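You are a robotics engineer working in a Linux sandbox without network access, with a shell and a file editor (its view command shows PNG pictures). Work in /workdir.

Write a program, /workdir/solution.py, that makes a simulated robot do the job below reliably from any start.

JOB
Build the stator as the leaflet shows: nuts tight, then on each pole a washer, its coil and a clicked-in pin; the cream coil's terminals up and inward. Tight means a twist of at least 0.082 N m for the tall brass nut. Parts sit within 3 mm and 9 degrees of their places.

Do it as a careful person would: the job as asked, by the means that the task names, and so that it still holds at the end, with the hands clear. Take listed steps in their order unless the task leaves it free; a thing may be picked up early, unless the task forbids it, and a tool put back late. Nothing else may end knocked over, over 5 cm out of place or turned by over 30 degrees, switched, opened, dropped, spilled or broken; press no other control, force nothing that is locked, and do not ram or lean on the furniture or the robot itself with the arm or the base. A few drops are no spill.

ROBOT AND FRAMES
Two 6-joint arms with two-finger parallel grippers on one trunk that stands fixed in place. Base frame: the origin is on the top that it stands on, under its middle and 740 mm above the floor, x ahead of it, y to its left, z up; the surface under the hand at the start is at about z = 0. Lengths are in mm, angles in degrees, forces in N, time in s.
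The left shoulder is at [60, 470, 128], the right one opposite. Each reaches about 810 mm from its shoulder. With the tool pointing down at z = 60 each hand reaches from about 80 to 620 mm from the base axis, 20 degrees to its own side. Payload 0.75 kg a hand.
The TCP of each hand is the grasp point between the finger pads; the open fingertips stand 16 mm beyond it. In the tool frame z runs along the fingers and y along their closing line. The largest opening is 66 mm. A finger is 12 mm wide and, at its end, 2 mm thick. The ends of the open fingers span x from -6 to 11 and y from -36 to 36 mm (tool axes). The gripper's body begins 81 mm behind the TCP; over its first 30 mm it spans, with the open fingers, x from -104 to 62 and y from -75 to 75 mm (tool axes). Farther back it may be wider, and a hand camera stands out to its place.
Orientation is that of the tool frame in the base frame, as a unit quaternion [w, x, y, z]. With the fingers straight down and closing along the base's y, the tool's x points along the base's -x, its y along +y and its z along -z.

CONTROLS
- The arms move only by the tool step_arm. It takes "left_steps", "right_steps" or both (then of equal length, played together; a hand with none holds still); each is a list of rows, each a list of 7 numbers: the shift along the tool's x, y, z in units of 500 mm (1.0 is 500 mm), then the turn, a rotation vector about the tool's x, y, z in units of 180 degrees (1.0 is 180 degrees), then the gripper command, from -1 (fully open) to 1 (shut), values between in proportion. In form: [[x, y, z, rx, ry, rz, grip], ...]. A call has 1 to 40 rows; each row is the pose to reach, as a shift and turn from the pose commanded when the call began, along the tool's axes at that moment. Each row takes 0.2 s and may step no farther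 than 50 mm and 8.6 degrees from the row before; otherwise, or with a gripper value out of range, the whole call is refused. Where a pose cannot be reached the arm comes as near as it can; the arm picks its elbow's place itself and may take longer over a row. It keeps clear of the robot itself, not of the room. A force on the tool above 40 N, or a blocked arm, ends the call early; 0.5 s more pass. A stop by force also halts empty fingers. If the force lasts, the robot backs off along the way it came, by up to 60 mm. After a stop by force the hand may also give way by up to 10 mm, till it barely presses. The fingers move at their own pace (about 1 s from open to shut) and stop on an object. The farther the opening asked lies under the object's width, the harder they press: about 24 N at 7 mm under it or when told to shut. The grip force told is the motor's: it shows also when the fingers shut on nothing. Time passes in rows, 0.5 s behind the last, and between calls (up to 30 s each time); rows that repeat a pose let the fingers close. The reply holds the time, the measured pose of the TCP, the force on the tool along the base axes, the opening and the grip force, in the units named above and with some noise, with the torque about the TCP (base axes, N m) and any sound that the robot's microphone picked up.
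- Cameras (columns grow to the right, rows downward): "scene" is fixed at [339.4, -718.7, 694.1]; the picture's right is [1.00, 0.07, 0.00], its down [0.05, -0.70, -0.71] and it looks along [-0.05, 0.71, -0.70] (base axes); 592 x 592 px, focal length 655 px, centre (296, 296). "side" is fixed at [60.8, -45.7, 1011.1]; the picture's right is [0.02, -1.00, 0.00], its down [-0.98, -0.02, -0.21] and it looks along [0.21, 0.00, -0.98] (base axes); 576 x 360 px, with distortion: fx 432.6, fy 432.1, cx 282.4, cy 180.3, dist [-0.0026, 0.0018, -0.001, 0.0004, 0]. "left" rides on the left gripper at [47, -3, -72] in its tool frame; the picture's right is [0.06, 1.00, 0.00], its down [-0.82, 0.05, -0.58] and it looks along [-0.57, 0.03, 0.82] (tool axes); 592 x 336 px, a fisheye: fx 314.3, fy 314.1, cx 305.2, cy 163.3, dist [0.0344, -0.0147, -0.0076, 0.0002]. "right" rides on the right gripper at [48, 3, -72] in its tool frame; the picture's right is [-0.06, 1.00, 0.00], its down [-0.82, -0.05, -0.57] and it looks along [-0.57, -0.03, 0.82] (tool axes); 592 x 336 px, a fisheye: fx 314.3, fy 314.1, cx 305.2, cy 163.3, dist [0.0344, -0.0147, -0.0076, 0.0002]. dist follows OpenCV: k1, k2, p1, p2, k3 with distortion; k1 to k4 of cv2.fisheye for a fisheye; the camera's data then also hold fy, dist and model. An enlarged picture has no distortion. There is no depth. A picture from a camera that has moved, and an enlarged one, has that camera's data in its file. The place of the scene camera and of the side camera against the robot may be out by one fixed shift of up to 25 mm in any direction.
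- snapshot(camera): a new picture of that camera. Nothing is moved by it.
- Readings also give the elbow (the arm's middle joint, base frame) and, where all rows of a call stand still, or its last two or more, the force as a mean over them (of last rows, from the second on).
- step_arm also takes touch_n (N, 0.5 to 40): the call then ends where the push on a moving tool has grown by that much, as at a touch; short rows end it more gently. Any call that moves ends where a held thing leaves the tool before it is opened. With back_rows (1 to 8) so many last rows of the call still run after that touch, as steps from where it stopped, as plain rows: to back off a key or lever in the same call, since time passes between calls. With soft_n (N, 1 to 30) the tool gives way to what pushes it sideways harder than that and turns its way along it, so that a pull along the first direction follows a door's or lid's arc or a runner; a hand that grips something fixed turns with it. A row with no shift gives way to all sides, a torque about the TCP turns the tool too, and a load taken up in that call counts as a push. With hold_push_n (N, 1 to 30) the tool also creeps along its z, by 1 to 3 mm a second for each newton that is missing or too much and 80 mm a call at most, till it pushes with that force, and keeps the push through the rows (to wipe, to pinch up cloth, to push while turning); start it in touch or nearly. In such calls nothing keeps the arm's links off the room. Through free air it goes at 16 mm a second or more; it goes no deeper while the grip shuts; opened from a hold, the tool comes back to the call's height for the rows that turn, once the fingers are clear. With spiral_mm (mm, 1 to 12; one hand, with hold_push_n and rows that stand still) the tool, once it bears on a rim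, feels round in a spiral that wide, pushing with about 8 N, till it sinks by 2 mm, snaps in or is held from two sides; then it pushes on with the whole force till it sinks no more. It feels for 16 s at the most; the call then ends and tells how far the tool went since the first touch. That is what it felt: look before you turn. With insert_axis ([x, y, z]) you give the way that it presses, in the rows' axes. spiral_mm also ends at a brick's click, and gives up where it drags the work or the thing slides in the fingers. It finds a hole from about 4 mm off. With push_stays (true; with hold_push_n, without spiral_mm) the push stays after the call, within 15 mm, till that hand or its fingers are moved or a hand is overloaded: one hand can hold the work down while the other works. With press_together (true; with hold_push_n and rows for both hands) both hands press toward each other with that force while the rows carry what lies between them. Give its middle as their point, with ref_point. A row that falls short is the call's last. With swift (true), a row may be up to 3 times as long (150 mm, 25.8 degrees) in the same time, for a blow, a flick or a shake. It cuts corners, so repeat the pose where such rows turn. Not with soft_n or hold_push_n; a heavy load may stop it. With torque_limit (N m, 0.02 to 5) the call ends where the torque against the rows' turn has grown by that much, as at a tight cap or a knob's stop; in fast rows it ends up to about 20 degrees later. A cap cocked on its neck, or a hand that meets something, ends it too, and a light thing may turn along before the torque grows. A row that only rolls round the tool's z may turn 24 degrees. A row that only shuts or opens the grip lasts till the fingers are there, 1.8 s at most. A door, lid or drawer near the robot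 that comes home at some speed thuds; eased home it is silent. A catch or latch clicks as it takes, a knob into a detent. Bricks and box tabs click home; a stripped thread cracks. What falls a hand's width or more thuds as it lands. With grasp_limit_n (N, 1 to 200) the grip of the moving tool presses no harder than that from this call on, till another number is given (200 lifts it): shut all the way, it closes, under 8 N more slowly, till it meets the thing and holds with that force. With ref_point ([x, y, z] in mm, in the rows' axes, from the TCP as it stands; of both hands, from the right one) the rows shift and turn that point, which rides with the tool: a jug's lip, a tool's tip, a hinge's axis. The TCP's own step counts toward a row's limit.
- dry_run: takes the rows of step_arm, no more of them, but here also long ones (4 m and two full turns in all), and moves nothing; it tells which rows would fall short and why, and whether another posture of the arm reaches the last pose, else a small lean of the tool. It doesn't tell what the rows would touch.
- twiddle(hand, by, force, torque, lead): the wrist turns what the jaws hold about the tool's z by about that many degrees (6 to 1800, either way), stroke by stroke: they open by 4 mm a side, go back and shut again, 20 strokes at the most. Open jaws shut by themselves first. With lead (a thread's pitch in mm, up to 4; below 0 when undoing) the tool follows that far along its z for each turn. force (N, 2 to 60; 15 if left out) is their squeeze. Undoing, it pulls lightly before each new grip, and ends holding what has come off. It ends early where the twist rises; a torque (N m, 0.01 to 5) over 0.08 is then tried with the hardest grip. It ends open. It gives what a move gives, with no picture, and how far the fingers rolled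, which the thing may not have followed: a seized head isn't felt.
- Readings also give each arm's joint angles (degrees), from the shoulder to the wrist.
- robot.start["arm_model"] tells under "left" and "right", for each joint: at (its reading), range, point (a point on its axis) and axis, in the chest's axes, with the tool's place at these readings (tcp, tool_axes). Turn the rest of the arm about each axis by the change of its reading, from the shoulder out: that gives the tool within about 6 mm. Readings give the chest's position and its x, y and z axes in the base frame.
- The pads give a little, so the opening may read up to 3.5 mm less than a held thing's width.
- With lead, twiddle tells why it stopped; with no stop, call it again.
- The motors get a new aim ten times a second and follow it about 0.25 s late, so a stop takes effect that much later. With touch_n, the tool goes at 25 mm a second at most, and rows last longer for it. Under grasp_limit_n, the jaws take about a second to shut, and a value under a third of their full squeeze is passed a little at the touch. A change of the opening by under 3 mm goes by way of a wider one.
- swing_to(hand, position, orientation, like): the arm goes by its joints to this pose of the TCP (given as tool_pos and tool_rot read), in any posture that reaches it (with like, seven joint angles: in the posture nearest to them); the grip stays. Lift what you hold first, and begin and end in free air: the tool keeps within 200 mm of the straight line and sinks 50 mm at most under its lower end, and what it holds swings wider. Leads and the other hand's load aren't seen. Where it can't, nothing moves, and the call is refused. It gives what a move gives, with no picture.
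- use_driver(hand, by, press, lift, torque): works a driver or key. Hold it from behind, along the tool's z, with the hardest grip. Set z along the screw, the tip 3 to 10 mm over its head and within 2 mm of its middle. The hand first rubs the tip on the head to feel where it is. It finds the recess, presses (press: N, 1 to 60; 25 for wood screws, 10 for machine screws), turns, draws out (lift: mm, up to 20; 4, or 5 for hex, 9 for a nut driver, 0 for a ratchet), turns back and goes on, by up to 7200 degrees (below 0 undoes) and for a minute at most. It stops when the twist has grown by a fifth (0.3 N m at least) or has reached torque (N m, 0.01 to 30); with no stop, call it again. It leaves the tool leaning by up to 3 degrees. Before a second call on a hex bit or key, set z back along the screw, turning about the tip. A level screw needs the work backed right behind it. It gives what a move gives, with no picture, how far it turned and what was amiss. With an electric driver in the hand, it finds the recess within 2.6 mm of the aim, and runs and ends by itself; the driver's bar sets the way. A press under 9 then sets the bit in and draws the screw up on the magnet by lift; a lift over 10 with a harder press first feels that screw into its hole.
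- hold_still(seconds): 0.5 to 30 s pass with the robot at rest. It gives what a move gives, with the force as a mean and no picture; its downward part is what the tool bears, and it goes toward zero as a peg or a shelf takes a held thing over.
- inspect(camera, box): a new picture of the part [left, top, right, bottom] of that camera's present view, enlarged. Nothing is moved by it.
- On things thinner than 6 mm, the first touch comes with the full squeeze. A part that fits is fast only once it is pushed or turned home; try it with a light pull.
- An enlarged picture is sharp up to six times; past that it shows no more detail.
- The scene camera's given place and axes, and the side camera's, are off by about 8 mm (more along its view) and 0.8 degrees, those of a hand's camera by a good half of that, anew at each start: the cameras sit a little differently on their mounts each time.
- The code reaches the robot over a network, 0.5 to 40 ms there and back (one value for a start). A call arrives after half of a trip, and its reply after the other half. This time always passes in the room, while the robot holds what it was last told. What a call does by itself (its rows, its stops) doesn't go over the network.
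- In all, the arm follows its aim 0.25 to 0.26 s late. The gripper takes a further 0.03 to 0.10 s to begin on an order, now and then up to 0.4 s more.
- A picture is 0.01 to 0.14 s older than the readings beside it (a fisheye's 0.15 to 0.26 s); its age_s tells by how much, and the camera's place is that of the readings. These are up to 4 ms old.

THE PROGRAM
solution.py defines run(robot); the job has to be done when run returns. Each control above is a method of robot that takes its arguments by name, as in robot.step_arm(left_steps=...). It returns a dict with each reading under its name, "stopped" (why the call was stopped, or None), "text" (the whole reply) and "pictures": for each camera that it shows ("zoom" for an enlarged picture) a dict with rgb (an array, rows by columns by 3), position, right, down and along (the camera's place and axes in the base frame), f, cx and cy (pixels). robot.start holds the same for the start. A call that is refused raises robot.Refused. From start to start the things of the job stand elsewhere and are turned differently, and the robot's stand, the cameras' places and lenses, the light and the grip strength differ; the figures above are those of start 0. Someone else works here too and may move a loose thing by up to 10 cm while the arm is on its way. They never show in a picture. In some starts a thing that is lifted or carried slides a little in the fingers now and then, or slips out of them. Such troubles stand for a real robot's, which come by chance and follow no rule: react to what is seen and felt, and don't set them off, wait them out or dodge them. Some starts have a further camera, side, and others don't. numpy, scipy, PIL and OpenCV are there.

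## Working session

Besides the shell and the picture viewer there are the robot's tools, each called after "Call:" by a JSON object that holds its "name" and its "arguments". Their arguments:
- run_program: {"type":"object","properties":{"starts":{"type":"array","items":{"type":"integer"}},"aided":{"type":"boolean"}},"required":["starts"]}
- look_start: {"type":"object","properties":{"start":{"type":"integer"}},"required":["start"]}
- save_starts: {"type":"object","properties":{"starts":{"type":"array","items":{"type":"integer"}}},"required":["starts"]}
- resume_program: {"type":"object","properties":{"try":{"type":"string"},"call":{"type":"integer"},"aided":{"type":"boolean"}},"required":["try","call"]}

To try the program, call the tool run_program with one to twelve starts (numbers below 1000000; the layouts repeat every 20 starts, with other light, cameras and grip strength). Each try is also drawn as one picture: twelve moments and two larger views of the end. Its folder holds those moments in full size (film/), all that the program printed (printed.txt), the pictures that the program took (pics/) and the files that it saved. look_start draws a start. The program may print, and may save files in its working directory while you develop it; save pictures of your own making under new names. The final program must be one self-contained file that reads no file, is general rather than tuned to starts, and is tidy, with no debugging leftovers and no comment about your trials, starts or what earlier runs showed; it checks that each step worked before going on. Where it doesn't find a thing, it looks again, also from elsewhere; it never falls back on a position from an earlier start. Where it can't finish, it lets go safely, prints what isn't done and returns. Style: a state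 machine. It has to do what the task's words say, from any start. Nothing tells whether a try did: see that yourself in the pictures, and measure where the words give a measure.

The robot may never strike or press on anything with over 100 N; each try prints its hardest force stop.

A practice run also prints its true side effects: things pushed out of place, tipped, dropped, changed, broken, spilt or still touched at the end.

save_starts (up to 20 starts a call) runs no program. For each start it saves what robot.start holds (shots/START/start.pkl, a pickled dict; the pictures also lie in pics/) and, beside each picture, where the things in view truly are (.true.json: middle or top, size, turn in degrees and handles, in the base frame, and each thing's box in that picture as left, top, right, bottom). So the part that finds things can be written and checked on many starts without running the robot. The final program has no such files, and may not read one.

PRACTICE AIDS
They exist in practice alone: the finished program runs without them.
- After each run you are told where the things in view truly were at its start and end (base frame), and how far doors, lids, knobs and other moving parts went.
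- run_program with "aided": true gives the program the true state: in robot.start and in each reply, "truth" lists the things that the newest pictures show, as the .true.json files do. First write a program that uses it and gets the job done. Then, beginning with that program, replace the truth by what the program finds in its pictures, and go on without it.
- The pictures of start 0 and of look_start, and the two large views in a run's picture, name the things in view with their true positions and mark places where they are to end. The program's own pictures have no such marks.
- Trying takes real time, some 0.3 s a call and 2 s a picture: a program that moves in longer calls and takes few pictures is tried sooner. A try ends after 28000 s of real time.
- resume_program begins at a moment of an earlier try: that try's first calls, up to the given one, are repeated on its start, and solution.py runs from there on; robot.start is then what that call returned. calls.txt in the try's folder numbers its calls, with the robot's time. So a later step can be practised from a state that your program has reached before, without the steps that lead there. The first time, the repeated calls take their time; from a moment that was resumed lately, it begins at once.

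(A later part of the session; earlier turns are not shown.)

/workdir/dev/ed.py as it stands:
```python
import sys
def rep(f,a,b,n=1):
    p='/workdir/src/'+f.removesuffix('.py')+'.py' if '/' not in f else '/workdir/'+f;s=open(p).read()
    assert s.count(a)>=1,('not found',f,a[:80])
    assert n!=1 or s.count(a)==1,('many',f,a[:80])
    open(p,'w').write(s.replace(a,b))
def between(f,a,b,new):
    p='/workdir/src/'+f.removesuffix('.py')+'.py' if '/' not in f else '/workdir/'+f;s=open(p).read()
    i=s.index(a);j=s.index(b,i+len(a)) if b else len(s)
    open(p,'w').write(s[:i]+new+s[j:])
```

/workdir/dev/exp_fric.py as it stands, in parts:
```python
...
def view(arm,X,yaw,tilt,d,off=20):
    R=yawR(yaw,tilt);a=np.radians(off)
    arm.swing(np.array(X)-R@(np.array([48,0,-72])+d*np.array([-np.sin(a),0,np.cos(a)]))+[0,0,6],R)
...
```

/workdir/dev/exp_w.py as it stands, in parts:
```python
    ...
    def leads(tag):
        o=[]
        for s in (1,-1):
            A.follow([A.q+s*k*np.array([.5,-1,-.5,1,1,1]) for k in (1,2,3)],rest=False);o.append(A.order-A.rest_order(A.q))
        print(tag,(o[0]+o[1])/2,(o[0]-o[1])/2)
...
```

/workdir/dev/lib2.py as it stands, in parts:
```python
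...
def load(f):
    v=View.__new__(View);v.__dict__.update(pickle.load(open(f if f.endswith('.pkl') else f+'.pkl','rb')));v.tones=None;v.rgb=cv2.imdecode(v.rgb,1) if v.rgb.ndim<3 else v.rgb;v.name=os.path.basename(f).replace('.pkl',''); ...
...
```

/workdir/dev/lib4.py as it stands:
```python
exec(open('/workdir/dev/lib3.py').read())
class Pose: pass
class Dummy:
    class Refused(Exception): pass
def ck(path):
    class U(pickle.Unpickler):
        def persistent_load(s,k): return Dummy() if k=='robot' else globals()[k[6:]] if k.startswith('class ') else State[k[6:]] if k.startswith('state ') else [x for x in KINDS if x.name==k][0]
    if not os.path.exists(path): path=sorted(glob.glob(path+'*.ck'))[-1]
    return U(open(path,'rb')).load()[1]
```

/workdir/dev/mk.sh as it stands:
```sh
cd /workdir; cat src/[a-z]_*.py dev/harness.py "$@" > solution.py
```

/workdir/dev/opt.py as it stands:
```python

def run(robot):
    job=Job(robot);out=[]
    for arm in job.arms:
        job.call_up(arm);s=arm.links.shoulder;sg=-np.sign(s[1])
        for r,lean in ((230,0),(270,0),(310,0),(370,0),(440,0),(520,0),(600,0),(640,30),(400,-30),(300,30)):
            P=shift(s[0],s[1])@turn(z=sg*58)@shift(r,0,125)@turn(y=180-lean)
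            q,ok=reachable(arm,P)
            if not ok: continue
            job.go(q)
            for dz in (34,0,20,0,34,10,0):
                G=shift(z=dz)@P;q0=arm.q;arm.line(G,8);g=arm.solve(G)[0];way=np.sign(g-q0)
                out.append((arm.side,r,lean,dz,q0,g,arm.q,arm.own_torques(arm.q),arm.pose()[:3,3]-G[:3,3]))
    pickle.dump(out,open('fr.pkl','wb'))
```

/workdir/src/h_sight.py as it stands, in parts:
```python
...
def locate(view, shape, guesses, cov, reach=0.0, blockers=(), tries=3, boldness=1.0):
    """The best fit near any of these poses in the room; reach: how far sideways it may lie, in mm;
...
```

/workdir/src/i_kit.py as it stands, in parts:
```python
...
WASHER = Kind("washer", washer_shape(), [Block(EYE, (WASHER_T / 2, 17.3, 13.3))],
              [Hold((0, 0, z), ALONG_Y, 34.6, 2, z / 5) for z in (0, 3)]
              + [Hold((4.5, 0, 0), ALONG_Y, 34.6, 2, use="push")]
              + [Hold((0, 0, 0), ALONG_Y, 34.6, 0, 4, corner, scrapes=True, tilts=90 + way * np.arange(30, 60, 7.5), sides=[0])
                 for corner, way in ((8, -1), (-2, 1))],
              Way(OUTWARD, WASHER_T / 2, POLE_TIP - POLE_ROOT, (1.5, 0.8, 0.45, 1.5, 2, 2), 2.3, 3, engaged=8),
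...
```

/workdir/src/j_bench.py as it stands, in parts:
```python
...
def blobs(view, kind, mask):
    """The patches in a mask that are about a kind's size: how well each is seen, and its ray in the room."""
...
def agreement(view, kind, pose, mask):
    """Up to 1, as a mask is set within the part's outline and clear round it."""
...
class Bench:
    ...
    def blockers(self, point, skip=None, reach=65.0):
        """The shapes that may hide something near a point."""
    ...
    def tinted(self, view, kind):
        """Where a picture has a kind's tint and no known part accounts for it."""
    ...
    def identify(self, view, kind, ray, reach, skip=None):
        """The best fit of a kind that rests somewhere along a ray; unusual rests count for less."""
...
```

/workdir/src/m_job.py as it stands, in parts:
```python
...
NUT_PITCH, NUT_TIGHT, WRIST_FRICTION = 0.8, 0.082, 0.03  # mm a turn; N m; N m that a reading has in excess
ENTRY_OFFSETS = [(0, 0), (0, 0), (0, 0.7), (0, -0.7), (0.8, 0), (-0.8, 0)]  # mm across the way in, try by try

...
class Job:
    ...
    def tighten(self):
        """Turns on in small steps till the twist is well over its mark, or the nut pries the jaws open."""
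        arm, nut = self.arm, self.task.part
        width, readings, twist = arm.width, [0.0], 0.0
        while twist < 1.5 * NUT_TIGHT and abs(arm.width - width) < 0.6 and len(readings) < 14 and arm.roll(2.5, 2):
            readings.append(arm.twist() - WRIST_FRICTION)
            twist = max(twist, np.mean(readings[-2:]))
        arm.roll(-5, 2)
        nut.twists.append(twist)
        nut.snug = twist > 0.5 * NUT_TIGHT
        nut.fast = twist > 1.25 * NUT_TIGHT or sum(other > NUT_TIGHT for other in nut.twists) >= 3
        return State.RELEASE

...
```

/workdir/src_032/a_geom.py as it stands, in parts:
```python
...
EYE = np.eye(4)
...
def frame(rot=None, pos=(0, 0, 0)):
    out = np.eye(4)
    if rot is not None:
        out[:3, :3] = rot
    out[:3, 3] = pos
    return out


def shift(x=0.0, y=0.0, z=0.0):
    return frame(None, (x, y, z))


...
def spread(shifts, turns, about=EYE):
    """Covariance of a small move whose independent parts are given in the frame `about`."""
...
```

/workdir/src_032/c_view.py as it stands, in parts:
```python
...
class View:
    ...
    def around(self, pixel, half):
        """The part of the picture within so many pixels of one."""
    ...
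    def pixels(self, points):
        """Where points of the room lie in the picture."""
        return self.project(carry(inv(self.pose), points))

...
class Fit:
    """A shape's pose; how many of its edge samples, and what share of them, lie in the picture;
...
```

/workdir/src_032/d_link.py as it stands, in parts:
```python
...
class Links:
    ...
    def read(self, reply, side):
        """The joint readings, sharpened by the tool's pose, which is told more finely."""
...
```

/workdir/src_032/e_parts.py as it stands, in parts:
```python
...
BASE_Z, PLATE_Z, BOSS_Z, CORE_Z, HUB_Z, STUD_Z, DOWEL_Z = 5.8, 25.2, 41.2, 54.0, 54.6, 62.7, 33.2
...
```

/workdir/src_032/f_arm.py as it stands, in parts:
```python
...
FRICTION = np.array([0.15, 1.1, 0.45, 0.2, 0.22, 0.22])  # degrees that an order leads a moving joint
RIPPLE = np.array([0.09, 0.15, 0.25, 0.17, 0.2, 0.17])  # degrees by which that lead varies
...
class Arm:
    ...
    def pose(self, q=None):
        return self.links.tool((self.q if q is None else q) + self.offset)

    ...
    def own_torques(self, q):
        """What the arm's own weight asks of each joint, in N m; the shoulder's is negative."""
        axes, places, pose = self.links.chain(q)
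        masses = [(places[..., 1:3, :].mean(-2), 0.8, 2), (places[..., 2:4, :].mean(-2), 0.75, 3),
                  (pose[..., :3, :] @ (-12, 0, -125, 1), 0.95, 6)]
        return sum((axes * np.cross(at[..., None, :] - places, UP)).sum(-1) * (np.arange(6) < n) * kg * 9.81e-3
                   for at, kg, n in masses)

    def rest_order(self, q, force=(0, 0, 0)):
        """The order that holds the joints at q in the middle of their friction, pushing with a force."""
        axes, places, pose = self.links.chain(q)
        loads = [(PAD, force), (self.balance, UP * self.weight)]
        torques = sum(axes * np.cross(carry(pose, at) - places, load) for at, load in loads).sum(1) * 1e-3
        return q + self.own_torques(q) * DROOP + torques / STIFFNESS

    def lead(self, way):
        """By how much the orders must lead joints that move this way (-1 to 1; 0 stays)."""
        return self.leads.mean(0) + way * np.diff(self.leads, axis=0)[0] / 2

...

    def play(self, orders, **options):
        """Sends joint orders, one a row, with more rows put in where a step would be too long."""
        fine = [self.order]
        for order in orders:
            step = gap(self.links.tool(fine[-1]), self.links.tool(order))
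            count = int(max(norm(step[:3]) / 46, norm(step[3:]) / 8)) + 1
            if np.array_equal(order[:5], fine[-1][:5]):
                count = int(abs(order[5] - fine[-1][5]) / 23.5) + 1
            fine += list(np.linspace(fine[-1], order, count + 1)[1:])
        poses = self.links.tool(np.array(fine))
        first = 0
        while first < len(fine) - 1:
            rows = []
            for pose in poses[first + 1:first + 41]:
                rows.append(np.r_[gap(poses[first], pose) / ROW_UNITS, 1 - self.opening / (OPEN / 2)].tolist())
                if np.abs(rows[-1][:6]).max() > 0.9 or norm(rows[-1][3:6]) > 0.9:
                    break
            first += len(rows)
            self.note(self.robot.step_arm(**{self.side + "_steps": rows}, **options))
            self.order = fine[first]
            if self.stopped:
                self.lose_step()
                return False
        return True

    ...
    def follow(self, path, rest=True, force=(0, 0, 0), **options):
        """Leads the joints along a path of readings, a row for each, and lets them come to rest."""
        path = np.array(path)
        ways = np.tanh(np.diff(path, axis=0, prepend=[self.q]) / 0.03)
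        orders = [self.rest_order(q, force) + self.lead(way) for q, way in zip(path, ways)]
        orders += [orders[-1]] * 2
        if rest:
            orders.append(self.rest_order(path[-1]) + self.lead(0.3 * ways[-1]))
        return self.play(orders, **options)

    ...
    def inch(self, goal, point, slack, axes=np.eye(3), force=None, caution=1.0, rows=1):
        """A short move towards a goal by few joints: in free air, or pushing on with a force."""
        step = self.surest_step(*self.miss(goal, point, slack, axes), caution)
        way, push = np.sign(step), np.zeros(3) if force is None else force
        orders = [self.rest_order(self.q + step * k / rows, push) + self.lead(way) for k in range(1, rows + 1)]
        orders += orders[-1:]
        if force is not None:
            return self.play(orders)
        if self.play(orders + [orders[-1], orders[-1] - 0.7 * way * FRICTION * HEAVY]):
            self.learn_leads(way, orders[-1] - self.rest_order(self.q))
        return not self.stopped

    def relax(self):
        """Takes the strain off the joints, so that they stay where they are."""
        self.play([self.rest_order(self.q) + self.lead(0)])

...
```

```bash
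cd /workdir; awk '$1>=356 && $1<=372' runs/039_start37/trace.txt | cut -c1-130; awk '$1>=436 && $1<=484' runs/039_start37/trace.txt | cut -c1-120 | awk '{print $1,$3,$(NF-7),$(NF-6),$(NF-5),$(NF-4),$(NF-3),$(NF-2),$(NF-1),$NF}' | paste - - - 
```

```text
356 594.8 step_arm r 2 [355.2 -33.3 114.4] F [-1.1  0.2  0.6] M 0.01 w 21.5 g 0.1 J6 -109.7  
357 596.9 step_arm r 8 [356.5 -33.6  78.1] F [-0.6 -2.5 -1.6] M 0.02 w 21.5 g 0.1 J6 -109.3  
358 598.2 step_arm r 4 [356.  -33.2  78.4] F [1.7 2.6 0. ] M -0.04 w 21.5 g 0.0 J6 -109.4  
359 599.7 step_arm r 4 [356.  -32.6  79.5] F [-0.1  0.5 -0.5] M 0.0 w 21.5 g 0.1 J6 -109.5  
360 601.0 step_arm r 4 [356.1 -32.4  79.9] F [-1.2 -0.5 -0.4] M 0.0 w 21.5 g 0.0 J6 -109.5  
361 602.3 step_arm r 4 [355.9 -32.8  81.5] F [-1.8 -3.6 -1.7] M 0.01 w 21.5 g 0.0 J6 -109.5  
362 603.6 step_arm r 4 [356.4 -33.   79.1] F [2.4 3.1 0.2] M -0.02 w 21.5 g 0.1 J6 -109.7  
363 605.0 step_arm r 4 [356.2 -32.7  79.3] F [-0.3  0.3 -2.3] M -0.01 w 21.5 g 0.0 J6 -109.3  
364 606.3 step_arm r 4 [356.3 -32.6  79.2] F [1.1 2.2 0.5] M -0.02 w 21.5 g 0.0 J6 -108.9  
365 607.6 step_arm r 4 [355.6 -32.6  79.4] F [1.3 3.5 0.4] M -0.01 w 21.5 g 0.0 J6 -109.0  
366 608.3 step_arm r 1 [355.6 -32.7  79.4] F [2.  2.5 0. ] M 0.0 w 21.5 g 0.1 J6 -109.0  
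367 609.6 step_arm r 2 [355.6 -32.9  79.4] F [0.7 3.  0. ] M 0.0 w 11.2 g 22.3 J6 -109.0  
368 611.8 step_arm r 8 [354.2 -32.5  79.1] F [1.2 2.7 2.1] M 0.05 w 11.2 g 22.0 J6 59.6 {'torque_limit': 0.06} 
369 613.2 step_arm r 4 [354.7 -31.6  78.9] F [1.3 2.9 0.4] M 0.05 w 11.2 g 22.6 J6 144.6 {'torque_limit': 0.06} 
370 614.3 step_arm r 2 [355.2 -32.   78.8] F [1.8 3.3 1. ] M -0.03 w 19.2 g 0.0 J6 144.9  
371 616.4 step_arm r 8 [356.4 -32.9  81.1] F [-1.6 -2.  -0.3] M 0.0 w 19.2 g 0.1 J6 -25.6  
372 618.1 step_arm r 6 [356.9 -32.5  81.1] F [1.5 2.9 0.7] M -0.01 w 19.2 g 0.1 J6 -154.2  
436 step_arm M 0.0 w 11.2 g 22.2 J6 135.4	437 step_arm M 0.09 w 11.2 g 21.8 J6 137.3	438 hold_still M 0.06 w 11.2 g 21.9 J6 137.6
439 hold_still M 0.02 w 11.2 g 22.1 J6 137.7	440 hold_still M 0.04 w 11.2 g 21.9 J6 137.7	441 step_arm M 0.09 w 11.2 g 21.6 J6 139.6
442 hold_still M 0.08 w 11.2 g 21.8 J6 139.9	443 hold_still M 0.01 w 11.2 g 21.6 J6 139.9	444 hold_still M 0.05 w 11.2 g 22.0 J6 139.9
445 step_arm M 0.14 w 11.2 g 22.2 J6 142.3	446 hold_still M 0.03 w 11.2 g 22.2 J6 142.6	447 hold_still M 0.07 w 11.2 g 22.4 J6 142.7
448 hold_still M 0.11 w 11.2 g 22.6 J6 142.7	449 step_arm M 0.17 w 11.5 g 21.9 J6 144.6	450 hold_still M 0.08 w 11.5 g 22.0 J6 144.9
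451 hold_still M 0.07 w 11.5 g 22.3 J6 145.0	452 hold_still M 0.05 w 11.5 g 22.3 J6 145.0	453 step_arm M 0.15 w 11.5 g 22.2 J6 146.8
454 hold_still M 0.12 w 11.5 g 22.6 J6 147.3	455 hold_still M 0.07 w 11.5 g 22.3 J6 147.4	456 hold_still M 0.06 w 11.5 g 22.4 J6 147.4
457 step_arm M 0.18 w 11.5 g 21.6 J6 149.5	458 hold_still M 0.12 w 11.5 g 22.1 J6 149.9	459 hold_still M 0.08 w 11.5 g 21.7 J6 150.0
460 hold_still M 0.08 w 11.5 g 22.1 J6 150.0	461 step_arm M 0.24 w 11.5 g 21.8 J6 151.9	462 hold_still M 0.13 w 11.5 g 22.4 J6 152.3
463 hold_still M 0.12 w 11.5 g 22.1 J6 152.5	464 hold_still M 0.08 w 11.5 g 21.9 J6 152.5	465 step_arm M 0.23 w 11.5 g 22.2 J6 154.4
466 hold_still M 0.15 w 11.5 g 22.3 J6 154.8	467 hold_still M 0.11 w 11.5 g 21.5 J6 154.9	468 hold_still M 0.13 w 11.5 g 22.2 J6 154.9
469 step_arm M 0.24 w 11.5 g 21.1 J6 156.6	470 hold_still M 0.15 w 11.5 g 22.0 J6 157.1	471 hold_still M 0.12 w 11.5 g 22.5 J6 157.3
472 hold_still M 0.09 w 11.5 g 21.9 J6 157.4	473 step_arm M 0.21 w 11.5 g 22.5 J6 159.4	474 hold_still M 0.12 w 11.5 g 22.4 J6 159.7
475 hold_still M 0.13 w 11.5 g 22.0 J6 159.8	476 hold_still M 0.1 w 11.5 g 22.0 J6 159.8	477 step_arm M 0.2 w 11.8 g 21.9 J6 161.8
478 hold_still M 0.12 w 11.8 g 22.4 J6 162.0	479 hold_still M 0.12 w 11.8 g 21.9 J6 162.2	480 hold_still M 0.1 w 11.8 g 21.9 J6 162.3
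481 step_arm M 0.01 w 11.5 g 22.0 J6 158.2	482 step_arm M 0.08 w 11.5 g 21.9 J6 158.1	483 step_arm M -0.01 w 17.5 g 0.0 J6 158.1
484 step_arm M 0.03 w 17.5 g 0.1 J6 158.1		
```

```bash
cd /workdir; cat > /tmp/e.py <<'EOF'
import sys;sys.path.insert(0,'/workdir/dev')
from ed import *
between('f_arm','    def lead(self, way):','    def play(','''    def lead(self, way, q):
        """By how much the orders must lead joints that move this way (-1 to 1; 0 stays) at these readings.
        The shoulder's friction grows with its load."""
        grown = np.ones(6)
        grown[1] = np.clip(0.55 - 0.075 * self.own_torques(q)[1], 0.7, 1.12)
        return self.leads.mean(0) + way * grown * np.diff(self.leads, axis=0)[0] / 2

    def learn_leads(self, way, order):
        """Learns from where the joints have come to rest under an order."""
        lacking = order - self.rest_order(self.q) - self.lead(way, self.q)
        for row, sign in zip(self.leads, (-1, 1)):
            row[:] = np.clip(row + 0.35 * lacking * (way == sign), sign * FRICTION - 2.5 * RIPPLE, sign * FRICTION + 2.5 * RIPPLE)

''')
rep('f_arm','self.lead(way) for q, way in zip(path, ways)]','self.lead(way, q) for q, way in zip(path, ways)]')
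rep('f_arm','self.lead(0.3 * ways[-1]))','self.lead(0.3 * ways[-1], path[-1]))')
rep('f_arm','push) + self.lead(way) for k','push) + self.lead(way, self.q) for k')
rep('f_arm','self.learn_leads(way, orders[-1] - self.rest_order(self.q))','self.learn_leads(way, orders[-1])')
rep('f_arm','self.lead(0)])','self.lead(0, self.q)])')
rep('m_job','''        nut.fast = twist > 1.25 * NUT_TIGHT or sum(other > NUT_TIGHT for other in nut.twists) >= 3
''','''        nut.fast = any(sum(other > share * NUT_TIGHT for other in nut.twists) >= times for share, times in TWIST_PROOFS)
''')
rep('m_job','ENTRY_OFFSETS = [(0, 0), (0, 0), (0, 0.7), (0, -0.7),','''TWIST_PROOFS = [(1.25, 1), (1.0, 3), (0.85, 7)]  # a share of NUT_TIGHT, and in how many grasps it must be felt
ENTRY_OFFSETS = [(0, 0), (0, 0), (0, -0.7), (0, 0.7),''')
EOF
python3 /tmp/e.py; : > dev/opt.py; sh dev/mk.sh; cat > dev/w12.py <<'EOF'
exec(open('/workdir/dev/lib4.py').read())
np.set_printoptions(precision=2,suppress=True,linewidth=200)
ATT=[frame(r) for r in Rotation.random(350,0).as_matrix()]
def tumbled(B,view,kind,ray,reach):
    eye=view.pose[:3,3];best=Fit(EYE)
    for h in (10,30):
        point=eye+ray*(h-eye[2])/ray[2]
        G=[shift(*point)@a@shift(*-kind.middle) for a in ATT]
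        f=locate(view,kind.shape,G,spread(4,10),reach,B.blockers(point),tries=8)
        print('   ',h,'%.2f'%f.quality,f.count,f.pose[:3,3],f.pose[:3,0],f.pose[:3,1])
        best=f if f.quality>best.quality else best
    return best
for d,c,vs in (('036_start23',398,(401,403,407)),('037_start27',438,(441,))):
    j=ck(f'runs/{d}/c{c:04d}_search.ck');B=j.bench;K=WASHER
    for no in vs:
        v=load(f'runs/{d}/v{no:04d}.pkl');m=B.tinted(v,K)
        for w,ray in blobs(v,K,m):
            t=time.time();px=v.pixels(v.pose[:3,3]+ray);near=v.around(px,v.f[0]/(v.pose[2,3]-CORE_Z)*(1.6*K.size+12))
            f0=B.identify(near,K,ray,.45*K.size+2);f=tumbled(B,near,K,ray,4)
            print(d,no,'rest q%.2f'%f0.quality,f0.pose[:3,3],'tumbled q%.2f a%.2f'%(f.quality,agreement(v,K,f.pose,m)),'%.1fs'%(time.time()-t))
EOF
python3 dev/w12.py
```

```text
    10 1.00 52 [ 281.8  -260.8     9.86] [-0.14 -0.99  0.01] [ 0.06 -0.01 -1.  ]
    30 1.00 178 [ 277.63 -255.76   30.71] [-0.14 -0.99  0.09] [ 0.6  -0.15 -0.78]
036_start23 401 rest q0.99 [ 277.45 -256.13   18.37] tumbled q1.00 a1.00 1.7s
    10 0.92 233 [ 323.21 -233.48    9.  ] [ 0.58 -0.06 -0.82] [0.68 0.58 0.44]
    30 0.76 233 [ 317.74 -233.07   24.49] [ 0.74 -0.1  -0.66] [0.59 0.56 0.58]
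036_start23 401 rest q0.63 [ 326.73 -233.18    1.4 ] tumbled q0.92 a1.00 1.8s
    10 1.00 53 [ 279.38 -262.72   10.48] [-0.14 -0.98  0.15] [ 0.02 -0.15 -0.99]
    30 1.00 156 [ 280.11 -259.66   30.59] [-0.14 -0.98  0.17] [ 0.35 -0.21 -0.91]
036_start23 403 rest q0.97 [ 278.26 -258.84   18.58] tumbled q1.00 a1.00 1.7s
    10 0.93 233 [ 323.29 -232.83    9.03] [ 0.49 -0.1  -0.87] [-0.73 -0.59 -0.34]
    30 0.76 232 [ 319.25 -231.24   26.09] [ 0.2  -0.51 -0.84] [ 0.84  0.53 -0.13]
036_start23 403 rest q0.82 [ 325.48 -233.37    1.66] tumbled q0.93 a1.00 1.8s
    10 0.96 72 [ 279.67 -263.69   10.18] [ 0.15  0.97 -0.18] [ 0.93 -0.08  0.36]
    30 1.00 156 [ 279.22 -260.01   30.53] [-0.14 -0.98  0.17] [ 0.35 -0.21 -0.91]
036_start23 407 rest q0.94 [ 277.25 -259.14   18.6 ] tumbled q1.00 a1.00 1.8s
    10 0.93 232 [ 323.   -233.25    7.85] [ 0.04 -0.04 -1.  ] [-0.82 -0.57 -0.02]
    30 0.76 233 [ 317.95 -231.88   26.09] [ 0.67 -0.19 -0.72] [-0.67 -0.57 -0.47]
036_start23 407 rest q0.83 [ 324.59 -233.76    1.67] tumbled q0.93 a1.00 1.9s
    10 0.95 198 [ 206.14 -318.47   18.81] [0.17 0.54 0.82] [ 0.83 -0.53  0.18]
    30 0.97 229 [ 204.63 -315.57   27.04] [0.25 0.57 0.78] [ 0.83 -0.55  0.13]
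037_start27 441 rest q0.54 [ 206.38 -320.33   13.66] tumbled q0.97 a1.00 1.7s
    10 0.90 72 [ 222.65 -343.88   11.28] [ 0.17 -0.76  0.63] [0.97 0.24 0.03]
    30 0.75 106 [ 218.01 -332.37   30.15] [ 0.22 -0.88  0.42] [-0.17  0.39  0.91]
037_start27 441 rest q1.00 [ 217.71 -331.87   18.46] tumbled q0.90 a0.95 1.4s
```

```bash
cd /workdir; wc -l src/*.py; cat dev/opt.py; cat dev/mk.sh; ls runs | tail -5
```

```text
    80 src/a_geom.py
   127 src/b_shape.py
   229 src/c_view.py
    84 src/d_link.py
   120 src/e_parts.py
   228 src/f_arm.py
   174 src/g_room.py
    83 src/h_sight.py
   146 src/i_kit.py
   295 src/j_bench.py
   199 src/k_plan.py
   562 src/m_job.py
  2327 total
cd /workdir; cat src/[a-z]_*.py dev/harness.py "$@" > solution.py
039_start42
039_start45
039_start48
040_start29
040_start39
```

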